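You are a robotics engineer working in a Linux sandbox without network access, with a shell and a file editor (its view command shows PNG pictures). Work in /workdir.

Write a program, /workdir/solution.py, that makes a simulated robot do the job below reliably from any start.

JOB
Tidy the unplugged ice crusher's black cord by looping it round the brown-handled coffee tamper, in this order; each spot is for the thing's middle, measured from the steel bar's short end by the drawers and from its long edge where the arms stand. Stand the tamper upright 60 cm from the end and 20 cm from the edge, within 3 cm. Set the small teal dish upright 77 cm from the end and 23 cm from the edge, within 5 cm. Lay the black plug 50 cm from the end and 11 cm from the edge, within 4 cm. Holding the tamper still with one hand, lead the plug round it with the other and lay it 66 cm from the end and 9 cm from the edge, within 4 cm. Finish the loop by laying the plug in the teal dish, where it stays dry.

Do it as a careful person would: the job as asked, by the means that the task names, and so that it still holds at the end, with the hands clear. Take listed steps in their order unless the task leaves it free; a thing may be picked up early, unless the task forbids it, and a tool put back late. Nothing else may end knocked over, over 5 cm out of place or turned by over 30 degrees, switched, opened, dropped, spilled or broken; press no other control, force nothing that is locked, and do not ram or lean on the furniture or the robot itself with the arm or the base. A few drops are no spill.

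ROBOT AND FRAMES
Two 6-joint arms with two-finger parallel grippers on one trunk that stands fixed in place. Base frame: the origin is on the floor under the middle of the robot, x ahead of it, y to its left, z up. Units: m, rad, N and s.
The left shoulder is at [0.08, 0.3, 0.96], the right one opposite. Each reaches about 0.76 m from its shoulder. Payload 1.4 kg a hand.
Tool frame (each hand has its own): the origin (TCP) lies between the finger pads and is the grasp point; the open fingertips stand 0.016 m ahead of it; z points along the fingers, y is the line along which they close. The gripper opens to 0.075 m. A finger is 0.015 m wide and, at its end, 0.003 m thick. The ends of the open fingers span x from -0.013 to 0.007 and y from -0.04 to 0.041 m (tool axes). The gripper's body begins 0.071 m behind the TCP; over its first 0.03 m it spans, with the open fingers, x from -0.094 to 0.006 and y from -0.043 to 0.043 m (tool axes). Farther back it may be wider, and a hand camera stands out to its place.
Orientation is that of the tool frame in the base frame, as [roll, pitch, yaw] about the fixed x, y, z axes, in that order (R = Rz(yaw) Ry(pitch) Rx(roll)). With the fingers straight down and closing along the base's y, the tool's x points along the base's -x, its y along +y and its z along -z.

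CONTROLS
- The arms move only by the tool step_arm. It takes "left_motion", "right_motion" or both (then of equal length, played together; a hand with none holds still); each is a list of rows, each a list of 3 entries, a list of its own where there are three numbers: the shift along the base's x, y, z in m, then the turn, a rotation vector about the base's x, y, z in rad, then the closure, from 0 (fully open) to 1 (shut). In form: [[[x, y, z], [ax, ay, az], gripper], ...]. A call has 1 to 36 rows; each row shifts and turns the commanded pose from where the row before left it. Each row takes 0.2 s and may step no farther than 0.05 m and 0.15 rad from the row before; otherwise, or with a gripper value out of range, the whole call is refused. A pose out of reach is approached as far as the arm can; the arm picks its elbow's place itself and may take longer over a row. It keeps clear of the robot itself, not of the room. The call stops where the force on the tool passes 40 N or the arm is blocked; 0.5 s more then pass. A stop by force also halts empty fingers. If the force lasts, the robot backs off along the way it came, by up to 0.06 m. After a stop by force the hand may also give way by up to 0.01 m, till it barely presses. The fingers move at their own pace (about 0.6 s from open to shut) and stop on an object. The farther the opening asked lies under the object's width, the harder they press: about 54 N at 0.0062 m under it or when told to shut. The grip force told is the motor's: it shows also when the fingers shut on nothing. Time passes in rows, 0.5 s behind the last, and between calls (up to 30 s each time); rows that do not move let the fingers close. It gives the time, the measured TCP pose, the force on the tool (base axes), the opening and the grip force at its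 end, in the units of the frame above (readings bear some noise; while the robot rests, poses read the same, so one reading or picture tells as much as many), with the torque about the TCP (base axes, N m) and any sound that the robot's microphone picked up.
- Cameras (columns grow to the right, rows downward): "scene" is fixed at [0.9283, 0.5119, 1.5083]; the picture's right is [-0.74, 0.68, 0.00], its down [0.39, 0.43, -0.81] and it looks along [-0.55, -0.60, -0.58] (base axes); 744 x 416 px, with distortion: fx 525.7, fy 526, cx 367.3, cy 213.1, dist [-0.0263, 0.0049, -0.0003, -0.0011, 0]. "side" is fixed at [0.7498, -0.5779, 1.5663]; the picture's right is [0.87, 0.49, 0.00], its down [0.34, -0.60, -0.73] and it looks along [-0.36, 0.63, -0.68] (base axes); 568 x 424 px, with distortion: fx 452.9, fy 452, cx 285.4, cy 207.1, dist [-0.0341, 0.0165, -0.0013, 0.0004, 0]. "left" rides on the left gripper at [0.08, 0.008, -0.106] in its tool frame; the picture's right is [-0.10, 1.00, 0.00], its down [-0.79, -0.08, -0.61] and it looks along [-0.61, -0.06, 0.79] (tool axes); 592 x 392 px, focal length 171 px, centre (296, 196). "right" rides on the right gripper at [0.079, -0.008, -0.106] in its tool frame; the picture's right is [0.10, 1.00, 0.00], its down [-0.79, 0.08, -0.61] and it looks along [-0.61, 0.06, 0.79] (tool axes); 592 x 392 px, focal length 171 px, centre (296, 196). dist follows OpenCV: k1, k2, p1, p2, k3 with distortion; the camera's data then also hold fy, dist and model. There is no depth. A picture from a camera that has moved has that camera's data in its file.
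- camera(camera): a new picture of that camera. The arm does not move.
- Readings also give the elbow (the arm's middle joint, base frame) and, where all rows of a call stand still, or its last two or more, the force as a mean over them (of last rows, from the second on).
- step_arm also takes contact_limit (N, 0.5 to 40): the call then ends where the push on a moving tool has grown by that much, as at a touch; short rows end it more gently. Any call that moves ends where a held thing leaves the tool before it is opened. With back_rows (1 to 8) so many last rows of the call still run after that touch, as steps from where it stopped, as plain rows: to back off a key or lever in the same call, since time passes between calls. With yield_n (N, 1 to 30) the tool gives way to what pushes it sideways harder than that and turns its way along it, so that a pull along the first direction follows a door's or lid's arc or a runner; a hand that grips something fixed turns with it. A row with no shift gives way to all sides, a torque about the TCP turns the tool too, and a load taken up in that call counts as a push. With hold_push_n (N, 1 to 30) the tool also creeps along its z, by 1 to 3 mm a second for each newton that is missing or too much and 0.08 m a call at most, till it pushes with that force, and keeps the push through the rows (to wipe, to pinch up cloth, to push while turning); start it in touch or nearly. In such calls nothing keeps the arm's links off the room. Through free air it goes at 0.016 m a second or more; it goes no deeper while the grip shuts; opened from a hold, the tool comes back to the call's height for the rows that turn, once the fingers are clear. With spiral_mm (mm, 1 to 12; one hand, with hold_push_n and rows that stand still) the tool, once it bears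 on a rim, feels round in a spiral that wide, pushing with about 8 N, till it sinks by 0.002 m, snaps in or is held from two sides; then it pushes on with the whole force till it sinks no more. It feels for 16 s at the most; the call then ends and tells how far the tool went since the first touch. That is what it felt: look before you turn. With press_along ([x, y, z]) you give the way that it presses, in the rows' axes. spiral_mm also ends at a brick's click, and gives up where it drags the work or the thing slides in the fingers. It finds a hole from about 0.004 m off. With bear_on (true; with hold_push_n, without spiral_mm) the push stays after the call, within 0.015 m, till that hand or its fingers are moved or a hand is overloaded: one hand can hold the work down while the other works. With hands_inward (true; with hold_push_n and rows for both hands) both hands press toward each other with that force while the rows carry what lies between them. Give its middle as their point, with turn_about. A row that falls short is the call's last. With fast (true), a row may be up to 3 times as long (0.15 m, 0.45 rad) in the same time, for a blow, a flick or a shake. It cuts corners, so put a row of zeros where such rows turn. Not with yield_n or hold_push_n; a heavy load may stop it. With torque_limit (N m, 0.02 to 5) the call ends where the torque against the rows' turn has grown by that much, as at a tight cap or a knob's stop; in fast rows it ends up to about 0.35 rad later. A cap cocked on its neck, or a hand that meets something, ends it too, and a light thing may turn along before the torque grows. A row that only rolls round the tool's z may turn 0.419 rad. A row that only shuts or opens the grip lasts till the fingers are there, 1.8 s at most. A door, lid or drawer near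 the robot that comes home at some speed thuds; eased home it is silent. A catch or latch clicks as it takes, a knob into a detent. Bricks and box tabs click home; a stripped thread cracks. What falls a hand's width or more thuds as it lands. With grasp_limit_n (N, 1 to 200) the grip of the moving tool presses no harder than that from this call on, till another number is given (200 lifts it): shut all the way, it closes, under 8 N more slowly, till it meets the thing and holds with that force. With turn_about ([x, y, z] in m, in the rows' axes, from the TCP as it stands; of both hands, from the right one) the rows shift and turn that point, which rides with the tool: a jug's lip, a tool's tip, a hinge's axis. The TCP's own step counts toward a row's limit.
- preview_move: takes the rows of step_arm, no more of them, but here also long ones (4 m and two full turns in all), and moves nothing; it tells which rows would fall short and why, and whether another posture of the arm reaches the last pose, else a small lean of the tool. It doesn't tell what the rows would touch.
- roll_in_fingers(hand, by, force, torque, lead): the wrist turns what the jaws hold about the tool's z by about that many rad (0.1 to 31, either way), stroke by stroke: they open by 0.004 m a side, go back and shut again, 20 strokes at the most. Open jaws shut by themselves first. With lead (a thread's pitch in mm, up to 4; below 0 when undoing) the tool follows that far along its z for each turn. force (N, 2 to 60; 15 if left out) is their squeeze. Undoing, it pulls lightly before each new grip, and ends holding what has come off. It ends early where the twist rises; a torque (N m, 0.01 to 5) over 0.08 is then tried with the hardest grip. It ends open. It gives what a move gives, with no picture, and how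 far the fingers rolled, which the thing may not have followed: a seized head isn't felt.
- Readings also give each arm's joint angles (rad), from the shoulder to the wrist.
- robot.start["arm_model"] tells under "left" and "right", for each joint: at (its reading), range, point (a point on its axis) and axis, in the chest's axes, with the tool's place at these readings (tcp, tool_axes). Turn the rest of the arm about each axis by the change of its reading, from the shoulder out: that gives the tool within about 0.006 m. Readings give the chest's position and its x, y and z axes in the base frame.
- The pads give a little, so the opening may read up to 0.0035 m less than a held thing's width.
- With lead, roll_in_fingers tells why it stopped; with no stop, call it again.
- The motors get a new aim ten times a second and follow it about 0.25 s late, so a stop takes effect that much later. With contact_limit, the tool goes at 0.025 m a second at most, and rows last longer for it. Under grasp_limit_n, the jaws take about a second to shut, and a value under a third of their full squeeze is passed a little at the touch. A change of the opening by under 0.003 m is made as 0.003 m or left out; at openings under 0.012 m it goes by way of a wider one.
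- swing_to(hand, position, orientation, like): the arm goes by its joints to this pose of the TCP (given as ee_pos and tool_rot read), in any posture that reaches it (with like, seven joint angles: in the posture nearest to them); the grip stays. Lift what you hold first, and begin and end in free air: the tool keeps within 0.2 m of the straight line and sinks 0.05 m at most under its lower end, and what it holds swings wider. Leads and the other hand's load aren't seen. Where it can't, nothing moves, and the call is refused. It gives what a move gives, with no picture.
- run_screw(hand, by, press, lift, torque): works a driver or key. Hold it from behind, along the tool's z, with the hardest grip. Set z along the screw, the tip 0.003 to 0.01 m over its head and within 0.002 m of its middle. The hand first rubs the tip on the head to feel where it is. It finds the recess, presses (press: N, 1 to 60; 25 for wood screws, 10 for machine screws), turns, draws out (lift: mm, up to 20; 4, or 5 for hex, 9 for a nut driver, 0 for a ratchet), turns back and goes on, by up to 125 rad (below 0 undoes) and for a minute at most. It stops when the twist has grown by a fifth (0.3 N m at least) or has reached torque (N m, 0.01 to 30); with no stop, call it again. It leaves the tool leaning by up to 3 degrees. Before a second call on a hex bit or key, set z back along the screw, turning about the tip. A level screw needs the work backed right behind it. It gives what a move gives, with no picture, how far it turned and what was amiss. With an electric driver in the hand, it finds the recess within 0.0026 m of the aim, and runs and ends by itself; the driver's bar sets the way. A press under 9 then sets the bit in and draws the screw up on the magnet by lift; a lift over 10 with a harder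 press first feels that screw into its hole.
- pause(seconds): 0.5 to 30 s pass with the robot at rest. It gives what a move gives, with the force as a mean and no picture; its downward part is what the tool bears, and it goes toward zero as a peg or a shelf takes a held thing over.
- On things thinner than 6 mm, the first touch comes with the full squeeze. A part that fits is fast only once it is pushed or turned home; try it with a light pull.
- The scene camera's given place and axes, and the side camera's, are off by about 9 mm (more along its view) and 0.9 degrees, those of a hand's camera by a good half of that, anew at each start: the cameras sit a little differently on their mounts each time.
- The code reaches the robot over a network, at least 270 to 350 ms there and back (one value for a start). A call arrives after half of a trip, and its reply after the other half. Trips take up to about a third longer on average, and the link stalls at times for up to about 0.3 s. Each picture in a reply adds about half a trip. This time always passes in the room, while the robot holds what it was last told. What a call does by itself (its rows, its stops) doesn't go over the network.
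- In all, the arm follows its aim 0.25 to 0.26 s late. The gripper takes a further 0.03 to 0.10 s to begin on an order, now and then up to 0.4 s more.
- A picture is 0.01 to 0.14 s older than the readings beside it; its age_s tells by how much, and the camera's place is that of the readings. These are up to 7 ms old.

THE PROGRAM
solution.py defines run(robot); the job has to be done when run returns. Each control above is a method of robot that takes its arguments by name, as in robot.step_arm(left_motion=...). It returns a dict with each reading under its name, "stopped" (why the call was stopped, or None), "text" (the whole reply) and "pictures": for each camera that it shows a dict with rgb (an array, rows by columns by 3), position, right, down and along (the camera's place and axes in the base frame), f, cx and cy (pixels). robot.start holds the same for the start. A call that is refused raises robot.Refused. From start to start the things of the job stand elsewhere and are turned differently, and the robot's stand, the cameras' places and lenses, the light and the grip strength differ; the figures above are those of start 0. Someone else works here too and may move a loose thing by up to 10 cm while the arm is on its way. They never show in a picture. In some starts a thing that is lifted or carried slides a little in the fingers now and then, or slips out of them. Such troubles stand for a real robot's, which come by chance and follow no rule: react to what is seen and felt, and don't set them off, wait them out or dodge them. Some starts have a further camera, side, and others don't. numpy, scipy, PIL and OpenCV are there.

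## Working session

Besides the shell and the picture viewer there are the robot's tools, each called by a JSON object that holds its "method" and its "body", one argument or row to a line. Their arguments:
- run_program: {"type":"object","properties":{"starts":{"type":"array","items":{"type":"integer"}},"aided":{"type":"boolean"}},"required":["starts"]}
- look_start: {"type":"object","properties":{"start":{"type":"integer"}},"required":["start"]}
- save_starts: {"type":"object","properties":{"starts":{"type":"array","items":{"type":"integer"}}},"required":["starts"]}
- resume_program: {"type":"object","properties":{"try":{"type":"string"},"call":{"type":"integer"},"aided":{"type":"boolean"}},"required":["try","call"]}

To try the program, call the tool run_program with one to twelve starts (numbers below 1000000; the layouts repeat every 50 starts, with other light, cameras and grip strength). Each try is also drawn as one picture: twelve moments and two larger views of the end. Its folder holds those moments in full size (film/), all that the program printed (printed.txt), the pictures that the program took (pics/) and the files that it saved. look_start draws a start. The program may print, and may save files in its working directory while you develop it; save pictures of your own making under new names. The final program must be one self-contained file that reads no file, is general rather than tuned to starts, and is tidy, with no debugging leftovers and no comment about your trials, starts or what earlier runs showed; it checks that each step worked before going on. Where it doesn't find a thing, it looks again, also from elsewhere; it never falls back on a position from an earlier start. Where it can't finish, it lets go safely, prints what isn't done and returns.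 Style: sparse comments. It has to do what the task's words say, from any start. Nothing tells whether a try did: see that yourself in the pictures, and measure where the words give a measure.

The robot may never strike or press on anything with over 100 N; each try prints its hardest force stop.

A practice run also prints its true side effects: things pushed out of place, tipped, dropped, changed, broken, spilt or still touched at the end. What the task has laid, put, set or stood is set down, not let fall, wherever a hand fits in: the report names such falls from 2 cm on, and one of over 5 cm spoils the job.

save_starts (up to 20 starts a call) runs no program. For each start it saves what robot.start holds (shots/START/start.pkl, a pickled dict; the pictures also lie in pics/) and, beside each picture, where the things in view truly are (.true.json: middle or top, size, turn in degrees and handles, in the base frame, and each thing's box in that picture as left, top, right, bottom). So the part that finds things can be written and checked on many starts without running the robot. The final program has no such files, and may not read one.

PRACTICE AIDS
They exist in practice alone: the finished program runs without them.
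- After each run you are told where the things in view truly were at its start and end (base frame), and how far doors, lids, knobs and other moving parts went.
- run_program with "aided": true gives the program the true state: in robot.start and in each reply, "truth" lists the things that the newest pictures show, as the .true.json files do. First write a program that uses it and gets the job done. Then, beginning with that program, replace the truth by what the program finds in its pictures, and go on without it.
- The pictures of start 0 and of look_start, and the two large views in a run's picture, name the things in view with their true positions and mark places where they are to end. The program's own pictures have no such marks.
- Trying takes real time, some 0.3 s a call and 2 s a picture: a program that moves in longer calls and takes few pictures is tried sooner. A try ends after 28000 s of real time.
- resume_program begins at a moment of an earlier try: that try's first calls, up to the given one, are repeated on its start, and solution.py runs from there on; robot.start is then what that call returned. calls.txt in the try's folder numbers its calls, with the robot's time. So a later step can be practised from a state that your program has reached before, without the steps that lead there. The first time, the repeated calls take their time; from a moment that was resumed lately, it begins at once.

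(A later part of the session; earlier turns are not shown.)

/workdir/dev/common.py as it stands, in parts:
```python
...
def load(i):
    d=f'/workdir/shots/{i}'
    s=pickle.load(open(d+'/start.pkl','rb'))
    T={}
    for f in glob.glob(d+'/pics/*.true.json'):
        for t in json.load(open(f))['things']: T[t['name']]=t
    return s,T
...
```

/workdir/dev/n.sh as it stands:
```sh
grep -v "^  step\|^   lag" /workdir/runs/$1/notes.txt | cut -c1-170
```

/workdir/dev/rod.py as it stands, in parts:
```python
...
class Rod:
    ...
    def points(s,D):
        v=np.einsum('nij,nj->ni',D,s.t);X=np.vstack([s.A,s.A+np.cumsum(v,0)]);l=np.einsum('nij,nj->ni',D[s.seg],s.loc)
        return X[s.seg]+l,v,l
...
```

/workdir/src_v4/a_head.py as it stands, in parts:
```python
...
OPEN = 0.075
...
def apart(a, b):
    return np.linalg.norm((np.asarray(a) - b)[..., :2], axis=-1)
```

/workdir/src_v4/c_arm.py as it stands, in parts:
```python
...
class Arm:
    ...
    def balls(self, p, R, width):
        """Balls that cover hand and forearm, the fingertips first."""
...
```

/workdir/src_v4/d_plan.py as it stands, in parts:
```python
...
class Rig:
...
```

```bash
cd /workdir; cat > dev/ms.py <<'E'
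from pp import *
import re,collections
out,st=pickle.load(open('/workdir/runs/025_start0/map.pkl','rb'))
print(collections.Counter(re.sub(r'[\d.]+','N',t)[:110] for _,_,t in out).most_common(8))
print([t for _,_,t in out if 'body' in t][:2])
rig=Rig(types.SimpleNamespace(start=st));arm=rig.arms['right'];print(arm.base,arm.points[:3].round(3),arm.links)
good=[];bad=[]
for P,Q,t in out:
    m=re.search(r'row (\d+)',t)
    if 'every row' in t: good+= [(P[k],Q[k]) for k in(14,17,20)]
    elif m and ('body' in t.split(';')[0] or 'itself' in t.split(';')[0]):
        k=int(m.group(1));bad.append((P[k],Q[k]));good.append((P[k-1],Q[k-1]))
print(len(good),len(bad))
def feat(L):
    p,R=map(np.array,zip(*L));c,r=arm.balls(p,R,OPEN);n=len(r)-5
    d=np.hypot(apart(c,arm.base),np.maximum(c[...,2]-1.0,0))-r
    return d[:,:n].min(1),d[:,:n].argmin(1),p,c
g=feat(good);b=feat(bad)
print('good',np.percentile(g[0],[0,1,5,25]).round(3));print('bad',np.percentile(b[0],[0,25,50,75,95,100]).round(3),collections.Counter(b[1].tolist()))
for k in np.argsort(-b[0])[:12]: print(b[0][k].round(3),b[1][k],b[2][k].round(3),b[3][k,b[1][k]].round(3),bad[k][1][:,2].round(2))
E
python3 dev/ms.py
```

```text
[('every row is in reach', 429), ("right hand would fall short: row N, N (row N: the arm would meet the robot's body; short by N m and N rad; no ", 19), ("right hand would fall short: row N, N, N (row N: the arm would meet the robot's body; short by N m and N rad; ", 17), ("right hand would fall short: row N (row N: the arm would meet the robot's body; short by N m and N rad; no cle", 17), ("right hand would fall short: row N, N, N, N (row N: the arm would meet the robot's body; short by N m and N ra", 10), ("right hand would fall short: row N, N, N, N, N (row N: the arm would meet the robot's body;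 short by N m and N", 3), ("right hand would fall short: row N, N, N, N, N, N, N, N (row N: the arm would meet the robot's body; short by ", 2), ("right hand would fall short: row N, N, N, N, N, N (row N: the arm would meet the robot's body; short by N m an", 2)]
["right hand would fall short: row 17, 18, 19, 20 (row 17: the arm would meet the robot's body; short by 0.007 m and 0.052 rad; no clear posture reaches the last pose from here; it does with the tool turned by [0.07, 0.244, 0.07] rad about the base axes)", "right hand would fall short: row 17, 18, 19, 20 (row 17: the arm would meet the robot's body; short by 0.006 m and 0.052 rad; no clear posture reaches the last pose from here)"]
[ 0.06   -0.2999  0.919 ] [[ 0.06  -0.3    0.919]
 [ 0.08  -0.3    0.96 ]
 [ 0.199 -0.299  1.196]] [0.26403706 0.25225489 0.07402403]
1358 71
good [0.018 0.029 0.047 0.082]
bad [0.014 0.033 0.042 0.048 0.06  0.143] Counter({6: 18, 7: 18, 21: 14, 20: 12, 5: 5, 0: 2, 17: 1, 4: 1})
0.143 7 [ 0.136 -0.117  1.022] [ 0.059 -0.141  1.036] [ 0.63  0.06 -0.77]
0.067 5 [ 0.095 -0.213  0.974] [ 0.041 -0.216  1.007] [ 0.09 -0.01 -1.  ]
0.066 0 [ 0.127 -0.222  0.941] [ 0.118 -0.254  0.918] [-0.62  0.41 -0.67]
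0.06 6 [ 0.082 -0.209  0.966] [ 0.124 -0.256  1.017] [-0.08  0.12 -0.99]
0.06 0 [ 0.112 -0.228  0.938] [ 0.119 -0.267  0.944] [ 0.06 -0.35 -0.94]
0.059 6 [ 0.079 -0.193  0.947] [ 0.115 -0.243  1.001] [-0.1   0.07 -0.99]
0.057 6 [ 0.171 -0.228  0.946] [ 0.136 -0.288  0.987] [ 0.42  0.14 -0.9 ]
0.054 4 [ 0.154 -0.307  0.966] [ 0.121 -0.342  1.007] [-0.01 -0.06 -1.  ]
0.053 7 [ 0.179 -0.265  0.933] [ 0.117 -0.254  0.985] [ 0.25  0.3  -0.92]
0.05 7 [ 0.201 -0.315  0.941] [ 0.13  -0.295  0.976] [ 0.45  0.16 -0.88]
0.05 6 [ 0.169 -0.292  0.936] [ 0.127 -0.32   1.   ] [-0.05 -0.04 -1.  ]
0.049 6 [ 0.169 -0.304  0.936] [ 0.12  -0.335  0.994] [ 0.06 -0.01 -1.  ]
```

```bash
cd /workdir; grep -n -B8 -A8 "robot's body" runs/024_start101/notes.txt | cut -c1-200; cat >> dev/ms.py <<'E'
def feat2(L):
    p,R=map(np.array,zip(*L));c,r=arm.balls(p,R,OPEN);n=len(r)-5
    el=c[:,-1];sh=np.r_[arm.base[:2],.96];u=el-sh
    t=np.clip(((c[:,:n]-sh)*u[:,None]).sum(-1)/(u*u).sum(-1)[:,None],0,1)
    up=(np.linalg.norm(c[:,:n]-sh-t[...,None]*u[:,None],axis=-1)-r[:n]).min(1)
    pole=(apart(c,0)-r).min(1)
    base=(np.hypot(apart(c,arm.base),np.maximum(c[...,2]-1.0,0))-r)[:,:n].min(1)
    return np.c_[base,up,pole]
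G,B=feat2(good),feat2(bad);print(np.percentile(G,[0,1,5],axis=0).round(3));print(B[np.argsort(-B[:,0])[:8]].round(3))
E
python3 dev/ms.py | tail -11
```

```text
65-  step right 5 t 96.8 [0.3408, -0.2803, 0.9684] F [-2.1, 3.1, -0.2] w 0.055 48.0 
66-   lag [-0.001 -0.001  0.006]
67-  step right 5 t 98.6 [0.3289, -0.2718, 0.9612] F [2.5, 0.2, 1.2] w 0.055 48.6 
68-   lag [ 0.    -0.001  0.001]
69-  step right 5 t 100.4 [0.2831, -0.2535, 0.9627] F [4.0, -2.0, 0.6] w 0.055 48.1 
70-   lag [ 0.001 -0.003  0.004]
71-  step right 5 t 102.3 [0.2272, -0.2294, 0.9641] F [2.0, 0.1, 0.7] w 0.055 48.5 
72-   lag [ 0.004 -0.004  0.005]
73:  step right 5 t 103.3 [0.2237, -0.228, 0.9643] F [1.8, -0.8, -1.0] w 0.055 48.3  right hand out of reach, approached as far as the arm can: row 1 (row 1: the arm would meet the robot's body; short
74-   lag [ 0.02  -0.045  0.006]
75-  step right 4 t 104.9 [0.2406, -0.2686, 0.9699] F [-0.8, 5.1, -2.4] w 0.055 48.0 
76-  step right 4 t 106.5 [0.2414, -0.2702, 0.9472] F [0.7, 0.9, 0.4] w 0.055 47.8 
77-  step right 3 t 108.6 [0.2413, -0.27, 0.9471] F [1.2, -0.1, 0.4] w 0.075 0.1 
78-  step right 6 t 110.7 [0.2346, -0.2931, 0.9997] F [-0.6, 3.9, -1.8] w 0.075 0.0  right hand out of reach, approached as far as the arm can: row 6 (row 6: joint 4 at its end (1 is at the shoulder);
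79-  step right 3 t 112.1 [0.2344, -0.2934, 0.9998] F [-0.5, 3.4, -1.4] w 0.075 0.0 
80-saw 17 plug 0.25 [ 10 511] was [-65 467] 0 err [48. 19.]
81-  step right 19 t 118.3 [0.2241, -0.2729, 1.0136] F [-1.9, -1.0, -3.3] w 0.075 0.0 
[[ 0.018  0.03  -0.017]
 [ 0.029  0.039  0.029]
 [ 0.047  0.055  0.079]]
[[ 0.143  0.102 -0.017]
 [ 0.067  0.059  0.08 ]
 [ 0.066  0.032  0.217]
 [ 0.06   0.055  0.159]
 [ 0.06   0.061  0.165]
 [ 0.059  0.065  0.143]
 [ 0.057  0.061  0.183]
 [ 0.054  0.061  0.222]]
```

```bash
cd /workdir; for f in $(grep -l "left the tool" runs/*/notes.txt); do python3 - "$f" <<'E'
import sys,re
L=open(sys.argv[1]).read().split('\n');tag='';t0=None;p0=None;closed=False
for l in L:
    if l.startswith('=='): tag=l
    m=re.match(r'\s*step (\w+) \d+ t ([\d.]+) (\[.*?\]) F .* w ([\d.]+) ([\d.-]+)',l)
    if not m: continue
    if 'left the tool' in l: print(sys.argv[1][5:-10],tag,m.group(1),'after',round(float(m.group(2))-t0,1),'from',p0,'at',m.group(3),'w',w0)
    g=float(m.group(5))>10 and float(m.group(4))>.002
    if g and not closed: t0=float(m.group(2));p0=m.group(3);w0=m.group(4)
    closed=g
E
done; ls runs | wc -l
```

```text
019_start5 == hand2 right after 5.8 from [0.4605, -0.2383, 0.9229] at [0.4328, -0.1834, 0.9354] w 0.043
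021_start0 == tamper left after 12.1 from [0.5547, 0.3382, 0.9664] at [0.6613, -0.0891, 1.0046] w 0.036
021_start10 == hand0 right after 15.4 from [0.6771, -0.2632, 0.9345] at [0.4156, 0.0082, 0.9623] w 0.058
024_start101 == park left after 4.5 from [0.4149, 0.1052, 0.9731] at [0.4721, 0.1789, 0.9973] w 0.038
024_start108 == hand0 right after 9.0 from [0.6147, -0.1075, 0.9146] at [0.5335, -0.1395, 0.9505] w 0.058
54
```

```bash
cd /workdir; sh dev/n.sh 024_start102; echo; sh dev/n.sh 024_start101 | head -24; cat dev/q1.py; cat dev/common.py | head -40
```

```text
saw 6 tamper 0.48 [162 709] was None  err [ 7. 16.]
saw 6 dish 0.28 [  75 1019] was None  err [-3.  2.]
saw 6 jigger 0.48 [ 94 290] was None  err [ 8. 15.]
== start
cord 0.26 140 plug -55
cord 0.23 -300 plug 61

saw 6 tamper 0.42 [108 846] was None  err [0. 4.]
saw 6 dish 0.5 [280 867] was None  err [0. 3.]
saw 6 jigger 0.48 [ 95 292] was None  err [5. 8.]
== start
cord 0.73 212 plug -148
saw 8 plug 0.42 [165 387] was None 212 err [4. 8.]
start [165 387] th 212 true [166 388  20]
== park
plan tamper left 0.0 tilt 46.0 y [0.309 0.951 0.   ]
saw 10 tamper 0.46 [105 845] was [108 846]  err [-3.  3.]
saw 13 tamper 0.33 [133 904] was [161 917]  err [-3.  3.]
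== hand0
twists [212. 202. -18. -18.  -8.  22.  22.] lean [0. 0. 0. 0. 0. 0. 0.] 5.742
twists [212. 202. -18. -18.  -8.  22.  22.] lean [0. 0. 0. 0. 0. 0. 0.] 5.742
plan plug right 5.742 tilt 40.0 y [-0.919 -0.379 -0.11 ]
saw 14 plug 0.55 [163 384] was [165 387] 215 err [2. 5.]
saw 17 plug 0.25 [ 10 511] was [-65 467] 0 err [48. 19.]
saw 18 plug 0.25 [  7 569] was [-65 467] -2 err [44. 77.]
saw 19 plug 0.25 [ -4 561] was [-65 467] -2 err [34. 69.]
saw 20 plug 0.28 [ 99 521] was [-65 467] -7 err [136.  29.]
saw 21 plug 0.28 [332 519] was [-65 467] -16 err [370.  27.]
saw 22 plug 0.31 [242 865] was [-65 467] -43 err [279. 373.]
saw 24 plug 0.22 [227 839] was [242 865] -64 err [264. 347.]
saw 25 plug 0.22 [310 859] was [242 865] -4 err [347. 367.]
from pp import *
from scipy.signal import find_peaks
def edge(view, starts, along):
    fit, clear = view.straightness(starts[:, None] + np.linspace(0, 1, 120)[:, None] * along, view.edges)
    return (fit * clear).sum(1) / np.maximum(clear.sum(1), 40)
def pk(x,l): return ' '.join(f"{x[i]*1000:.0f}:{l[i]:.2f}" for i in find_peaks(l,height=.22,prominence=.1)[0] if x[i]>-.02)
for run in sys.argv[1:]:
    W=[]
    for v in cviews(run,lambda v:v['tag']==''):
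        o=[run[4:],v['k'],v['origin'].round(2),np.degrees(v['turned']).round(1),round(v['support'])]
        c=v['T']['steel bar top']['top'];xs=np.arange(.2,.62,.001);w=v['w'];W.append(w)
        l=edge(w,grid(xs,[w.origin[1]-.3],[TOP]),np.array([0,.6,0]));o+=[v['cam'][0],pk(xs-c[0]+.36,l)]
        if v['cam']=='right':
            ys=np.arange(-1,-.3,.001);l=edge(w,grid([c[0]-.34],ys,[TOP]),np.array([.45,0,0]));o+=['END',pk(ys-c[1]+1.143,l)]
            O=np.array([c[0]-.36,c[1]-1.143,TOP])
            at,s=find_crusher(W[-2:],O+grid(np.arange(.1,.55,.005),np.arange(.2,1.1,.005),[0]));o+=['CR',((at-[c[0]-.04,c[1]-.55,TOP])*1000).round()[:2],round(s,2)]
        print(*o)
import pickle, json, glob, os, numpy as np, cv2
def load(i):
    d=f'/workdir/shots/{i}'
    s=pickle.load(open(d+'/start.pkl','rb'))
    T={}
    for f in glob.glob(d+'/pics/*.true.json'):
        for t in json.load(open(f))['things']: T[t['name']]=t
    return s,T
def proj(p,P):
    P=np.atleast_2d(P)-p['position']
    x=P@p['right'];y=P@p['down'];z=P@p['along']
    x=x/z;y=y/z
    if 'dist' in p:
        k1,k2,p1,p2,k3=p['dist'];r=x*x+y*y;g=1+k1*r+k2*r*r+k3*r**3
        x,y=x*g+2*p1*x*y+p2*(r+2*x*x),y*g+p1*(r+2*y*y)+2*p2*x*y
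    return np.stack([p['cx']+p['f']*x,p['cy']+p.get('fy',p['f'])*y],1)
def tile(ims,n):
    h=max(i.shape[0] for i in ims);w=max(i.shape[1] for i in ims)
    r=(len(ims)+n-1)//n
    o=np.zeros((r*h,n*w,3),np.uint8)
    for k,i in enumerate(ims):
        if i.ndim==2:i=np.dstack([i]*3)
        o[k//n*h:k//n*h+i.shape[0],k%n*w:k%n*w+i.shape[1]]=i
    return o
def save(n,im): cv2.imwrite(n,im[...,::-1])
def ortho(p,x0,x1,y0,y1,res,z=0.9):
    xs=np.arange(x1,x0,-res);ys=np.arange(y1,y0,-res)
    X,Y=np.meshgrid(xs,ys,indexing='ij')
    P=np.stack([X.ravel(),Y.ravel(),np.full(X.size,z)],1)
    u=proj(p,P).astype(np.float32)
    u[(P-p['position'])@p['along']<0.01]=-1
    return cv2.remap(p['rgb'],u[:,0].reshape(X.shape),u[:,1].reshape(X.shape),cv2.INTER_LINEAR)
def views(run,cams=('left','right')):
    out=[]
    for d in sorted(glob.glob(f'/workdir/runs/{run}'+('' if 'start' in run else '*'))):
        L=pickle.load(open(d+'/log.pkl','rb')); T={}
        for e in L:
            for t in e[1].get('truth') or []: T.setdefault(t['name'],t)
        for k,e in enumerate(L):
            r=e[1]
```

```bash
cd /workdir; OMP_NUM_THREADS=1 python3 dev/q1.py 024_start101 024_start102 024_start107 2>&1 | cut -c1-150; SC=.7 python3 dev/saw.py 024_start102 1,2,6,7,8,9
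```

```text
start101 1 [0.24 0.28 1.16] [-2.6  2.2  2.6] 2769 l -16:0.48 -10:0.58 -4:0.54 1:0.47
start101 2 [ 0.23 -0.3   1.15] [ 1.5 -3.6 -2.7] 2454 r  END 14:0.62 CR [-8.  6.] 0.23
start101 3 [0.33 0.2  1.22] [0.3 0.2 0. ] 2389 l 
start101 4 [ 0.34 -0.37  1.22] [-0.1  0.  -0.4] 4032 r  END 12:0.69 27:0.27 CR [-6.  3.] 0.23
start101 5 [0.22 0.31 1.21] [-0.2 -0.5 -0.1] 2709 l -3:0.46 3:0.52
start101 6 [ 0.21 -0.29  1.2 ] [-0.1 -0.2 -0.3] 2613 r -15:0.30 -8:0.33 2:0.38 6:0.50 10:0.30 END 9:0.71 CR [-5.  5.] 0.23
start102 1 [0.24 0.28 1.16] [ 2.4 -0.2 -0.9] 1788 l -14:0.48 -8:0.50 2:0.42 6:0.33
start102 2 [ 0.24 -0.28  1.16] [ 3.5 -7.6 -3.5] 2317 r  END 9:0.59 CR [19. 23.] 0.17
start102 3 [0.34 0.19 1.23] [0.3 0.1 0.3] 1988 l 
start102 4 [ 0.36 -0.37  1.21] [ 0.2  0.1 -0.2] 3361 r  END 36:0.48 CR [-13.   7.] 0.17
start102 5 [0.21 0.31 1.21] [-0.1 -0.5  0.3] 1844 l 2:0.28 6:0.49 10:0.35
start102 6 [ 0.22 -0.28  1.2 ] [ 0.3 -0.2 -0.1] 1902 r -5:0.25 1:0.45 3:0.36 7:0.30 11:0.32 END 17:0.59 CR [2. 5.] 0.2
start107 1 [0.24 0.27 1.16] [-0.5  0.2  3.5] 1855 l -17:0.53 -8:0.24 -5:0.39 1:0.44 6:0.41
start107 2 [ 0.24 -0.31  1.16] [-1.1  0.9  3.9] 2805 r -18:0.39 -9:0.43 -5:0.60 1:0.51 5:0.34 END 7:0.45 CR [-6. -1.] 0.22
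```

View /workdir/view/m.png

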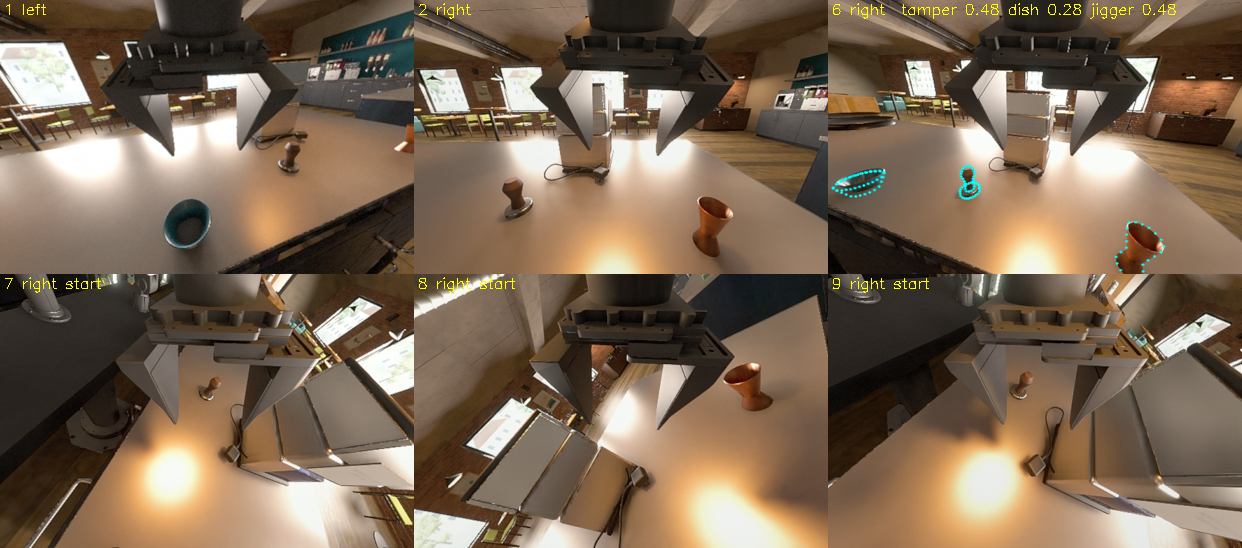

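```bash
cd /workdir; for f in $(grep -l "as far as" runs/02*/notes.txt); do python3 - "$f" <<'E'
import sys,re
t0=0
for l in open(sys.argv[1]):
    m=re.match(r'\s*step (\w+) (\d+) t ([\d.]+)',l)
    if not m: continue
    if 'as far as' in l: print(sys.argv[1][5:-10],'rows',m.group(2),'dt',round(float(m.group(3))-t0,1),l.split('arm can:')[1].strip()[:105])
    t0=float(m.group(3))
E
done | cut -c1-150 | head -24
```

```text
020_start3 rows 3 dt 2.5 row 1 (row 1: the arm can't take that pose from this posture; short by 0.0 m and 0.07 rad)
020_start3 rows 3 dt 2.5 row 1 (row 1: the arm is stretched; short by 0.0 m and 0.087 rad) stops so far: 1
021_start0 rows 9 dt 1.5 row 3 (row 3: the arm can't take that pose from this posture; short by 0.011 m and 0.0 rad)
021_start10 rows 6 dt 1.9 row 5 (row 5: joint 4 at its end (1 is at the shoulder); short by 0.011 m and 0.0 rad)
021_start10 rows 9 dt 1.4 row 3 (row 3: joint 4 at its end (1 is at the shoulder); short by 0.004 m and 0.0 rad)
021_start20 rows 9 dt 1.3 row 2 (row 2: joint 4 at its end (1 is at the shoulder); short by 0.013 m and 0.0 rad)
021_start62 rows 3 dt 2.2 row 1 (row 1: the arm can't take that pose from this posture; short by 0.0 m and 0.052 rad)
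021_start62 rows 9 dt 1.5 row 3 (row 3: joint 4 at its end (1 is at the shoulder); short by 0.009 m and 0.0 rad)
021_start81 rows 9 dt 1.2 row 2 (row 2: the arm can't take that pose from this posture; short by 0.011 m and 0.0 rad)
022_start77 rows 3 dt 2.0 row 1 (row 1: the arm can't take that pose from this posture; short by 0.0 m and 0.122 rad)
022_start77 rows 3 dt 1.8 row 1 (row 1: the arm can't take that pose from this posture; short by 0.0 m and 0.14 rad) stops so far: 
022_start77 rows 3 dt 2.7 row 1 (row 1: the arm can't take that pose from this posture; short by 0.0 m and 0.192 rad) stops so far:
022_start96 rows 6 dt 1.8 row 5 (row 5: joint 4 at its end (1 is at the shoulder); short by 0.012 m and 0.0 rad)
022_start96 rows 10 dt 2.4 row 2 (row 2: joint 4 at its end (1 is at the shoulder); short by 0.011 m and 0.122 rad)
022_start96 rows 16 dt 2.6 row 6 (row 6: joint 4 at its end (1 is at the shoulder); short by 0.011 m and 0.07 rad)
022_start96 rows 5 dt 2.4 row 5 (row 5: the arm can't take that pose from this posture; short by 0.009 m and 0.017 rad)
022_start96 rows 9 dt 1.0 row 1 (row 1: joint 4 at its end (1 is at the shoulder); short by 0.006 m and 0.0 rad)
023_start110 rows 9 dt 1.9 row 5 (row 5: joint 4 at its end (1 is at the shoulder); short by 0.012 m and 0.0 rad)
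024_start101 rows 6 dt 2.0 row 6 (row 6: joint 4 at its end (1 is at the shoulder); short by 0.012 m and 0.035 rad)
024_start101 rows 5 dt 1.0 row 1 (row 1: the arm would meet the robot's body; short by 0.009 m and 0.0 rad)
024_start101 rows 6 dt 2.1 row 6 (row 6: joint 4 at its end (1 is at the shoulder); short by 0.006 m and 0.0 rad)
024_start103 rows 6 dt 2.1 row 6 (row 6: joint 4 at its end (1 is at the shoulder); short by 0.012 m and 0.0 rad)
024_start103 rows 3 dt 2.5 row 1 (row 1: the arm can't take that pose from this posture; short by 0.0 m and 0.105 rad)
024_start103 rows 4 dt 1.4 row 3 (row 3: joint 4 at its end (1 is at the shoulder); short by 0.008 m and 0.0 rad)
```

```bash
cd /workdir; awk '/== bend/,/== tamper/' runs/024_start120/notes.txt | cut -c1-150 | tail -n +14 | head -34; python3 - <<'E'
import pickle
L=pickle.load(open('/workdir/runs/024_start120/log.pkl','rb'))
print([(k,e[0],list(e[1]['pictures'])[0][0]) for k,e in enumerate(L) if k>15])
E
```

```text
   lag [ 0.     0.004 -0.014]
  step left 5 t 221.8 [0.332, -0.062, 0.9361] F [5.9, -5.5, -1.5] w 0.035 50.6 
   lag [ 0.01   0.006 -0.009]
  step left 4 t 223.5 [0.3192, -0.0849, 0.9439] F [3.8, 0.7, -1.3] w 0.035 50.3 
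   lag [ 0.018  0.009 -0.002]
  step left 2 t 224.8 [0.3116, -0.0906, 0.9434] F [6.8, 1.6, -3.5] w 0.035 50.4 
poke [[-10. -10. -10. -10. -10. -10. -10. -10. -10. -10. -10. -10. -10.]
 [ 24.  21.  21.  21.  21.  21.  21.  21.  21.  21.  21.  21.  21.]] [0.052 0.083 0.084 0.091 0.098 0.1   0.086 0.074 0.065 0.058 0.056 0.057
 0.07 ]
  step right 3 t 231.3 [0.325, -0.3469, 1.099] F [-0.4, 0.5, -0.7] w 0.0 0.1 
  step right 11 t 234.6 [0.5405, -0.0962, 0.9956] F [2.0, 1.6, 0.7] w 0.0 0.1 
  step right 5 t 236.5 [0.5397, -0.0979, 0.9363] F [-6.7, -3.7, -3.4] w 0.0 0.0 
  step right 4 t 238.3 [0.5409, -0.0966, 0.9201] F [3.2, 2.0, 5.0] w 0.0 0.3 
over 0.014
  step right 2 t 239.6 [0.541, -0.0968, 0.9217] F [-6.3, -3.3, -2.2] w 0.0 0.1 
  step right 32 t 246.9 [0.5688, -0.287, 0.9307] F [3.9, 5.6, -0.6] w 0.0 0.1 
  step left 32 t 246.9 [0.4901, -0.132, 0.9379] F [-6.1, 6.9, -2.3] w 0.035 50.5 
lag [0.034 0.036 0.009] [-0.031 -0.005 -0.008] None
  step right 5 t 249.5 [0.5683, -0.2811, 0.9302] F [-11.7, -1.8, -3.1] w 0.0 0.7 
  step right 3 t 250.9 [0.5671, -0.281, 0.9299] F [-9.1, -1.8, -4.2] w 0.0 0.2 
  step right 9 t 252.2 [0.5701, -0.2809, 0.9364] F [0.7, 0.3, -0.7] w 0.0 0.1  right hand out of reach, approached as far as the arm can: row 2 (row 2
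  step right 3 t 254.3 [0.5796, -0.2593, 0.9406] F [-1.5, 3.1, -1.8] w 0.074 0.1 
  step right 10 t 256.3 [0.5713, -0.2504, 1.0308] F [-1.8, -0.5, -0.3] w 0.075 0.0 stopped in row 6 (right hand): the force on the tool passed its lim
  step right 9 t 259.1 [0.3142, -0.345, 1.0784] F [-0.1, -0.5, -1.0] w 0.075 0.1  stops so far: 1, the hardest at 40 N
  step left 5 t 261.0 [0.5387, -0.1468, 0.9428] F [-9.4, 8.9, -2.0] w 0.035 50.3  stops so far: 1, the hardest at 40 N
   lag [-0.001  0.004 -0.003]
  step left 5 t 263.0 [0.5275, -0.1566, 0.9317] F [9.2, -9.3, 0.8] w 0.035 49.9  stops so far: 1, the hardest at 40 N
   lag [ 0.003  0.006 -0.013]
  step left 4 t 264.8 [0.4862, -0.1527, 0.9309] F [5.8, -6.1, 0.5] w 0.035 50.2  stops so far: 1, the hardest at 40 N
   lag [ 0.004  0.004 -0.01 ]
  step left 1 t 266.0 [0.4793, -0.1557, 0.9316] F [1.7, -1.7, -2.3] w 0.035 50.1  stops so far: 1, the hardest at 40 N
  step left 2 t 267.3 [0.4818, -0.1567, 0.9308] F [3.2, -4.0, 0.3] w 0.035 50.2  stops so far: 1, the hardest at 40 N
  step left 1 t 268.4 [0.482, -0.1594, 0.9298] F [-3.0, 2.7, -1.0] w 0.035 49.7  stops so far: 1, the hardest at 40 N
  step left 3 t 270.7 [0.4828, -0.1588, 0.9302] F [0.1, -0.9, -0.7] w 0.059 0.1  stops so far: 1, the hardest at 40 N
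[(16, 'hand0', 'r'), (17, 'hand0', 's'), (18, 'hand1', 'r'), (19, 'hand1', 'r'), (20, 'hand1 down', 's'), (21, 'hand1', 'r'), (22, 'hand1', 'r'), (23, 'hand1', 'r'), (24, 'hand1', 's'), (25, 'bend', 'l'), (26, 'bend', 'l'), (27, 'bend taut', 's'), (28, 'bend push', 's'), (29, 'bend down', 's'), (30, 'bend', 'l'), (31, 'bend', 'r'), (32, 'bend', 'r'), (33, 'bend', 's'), (34, 'tamper', 'l'), (35, 'tamper', 'l'), (36, 'tamper down', 's'), (37, 'tamper', 'l'), (38, 'dish', 'l'), (39, 'dish', 'l'), (40, 'dish down', 's'), (41, 'dish', 'l'), (42, 'S3', 'r'), (43, 'S3', 'r'), (44, 'S3 down', 's'), (45, 'S3', 'r'), (46, 'S3', 's'), (47, 'S4', 'r'), (48, 'S4', 'r'), (49, 'S4', 'l'), (50, 'S4', 'l'), (51, 'S4', 'r'), (52, 'S4', 'r'), (53, 'S4 down', 's'), (54, 'S4', 'r'), (55, 'S4', 'r'), (56, 'S4', 's')]
```

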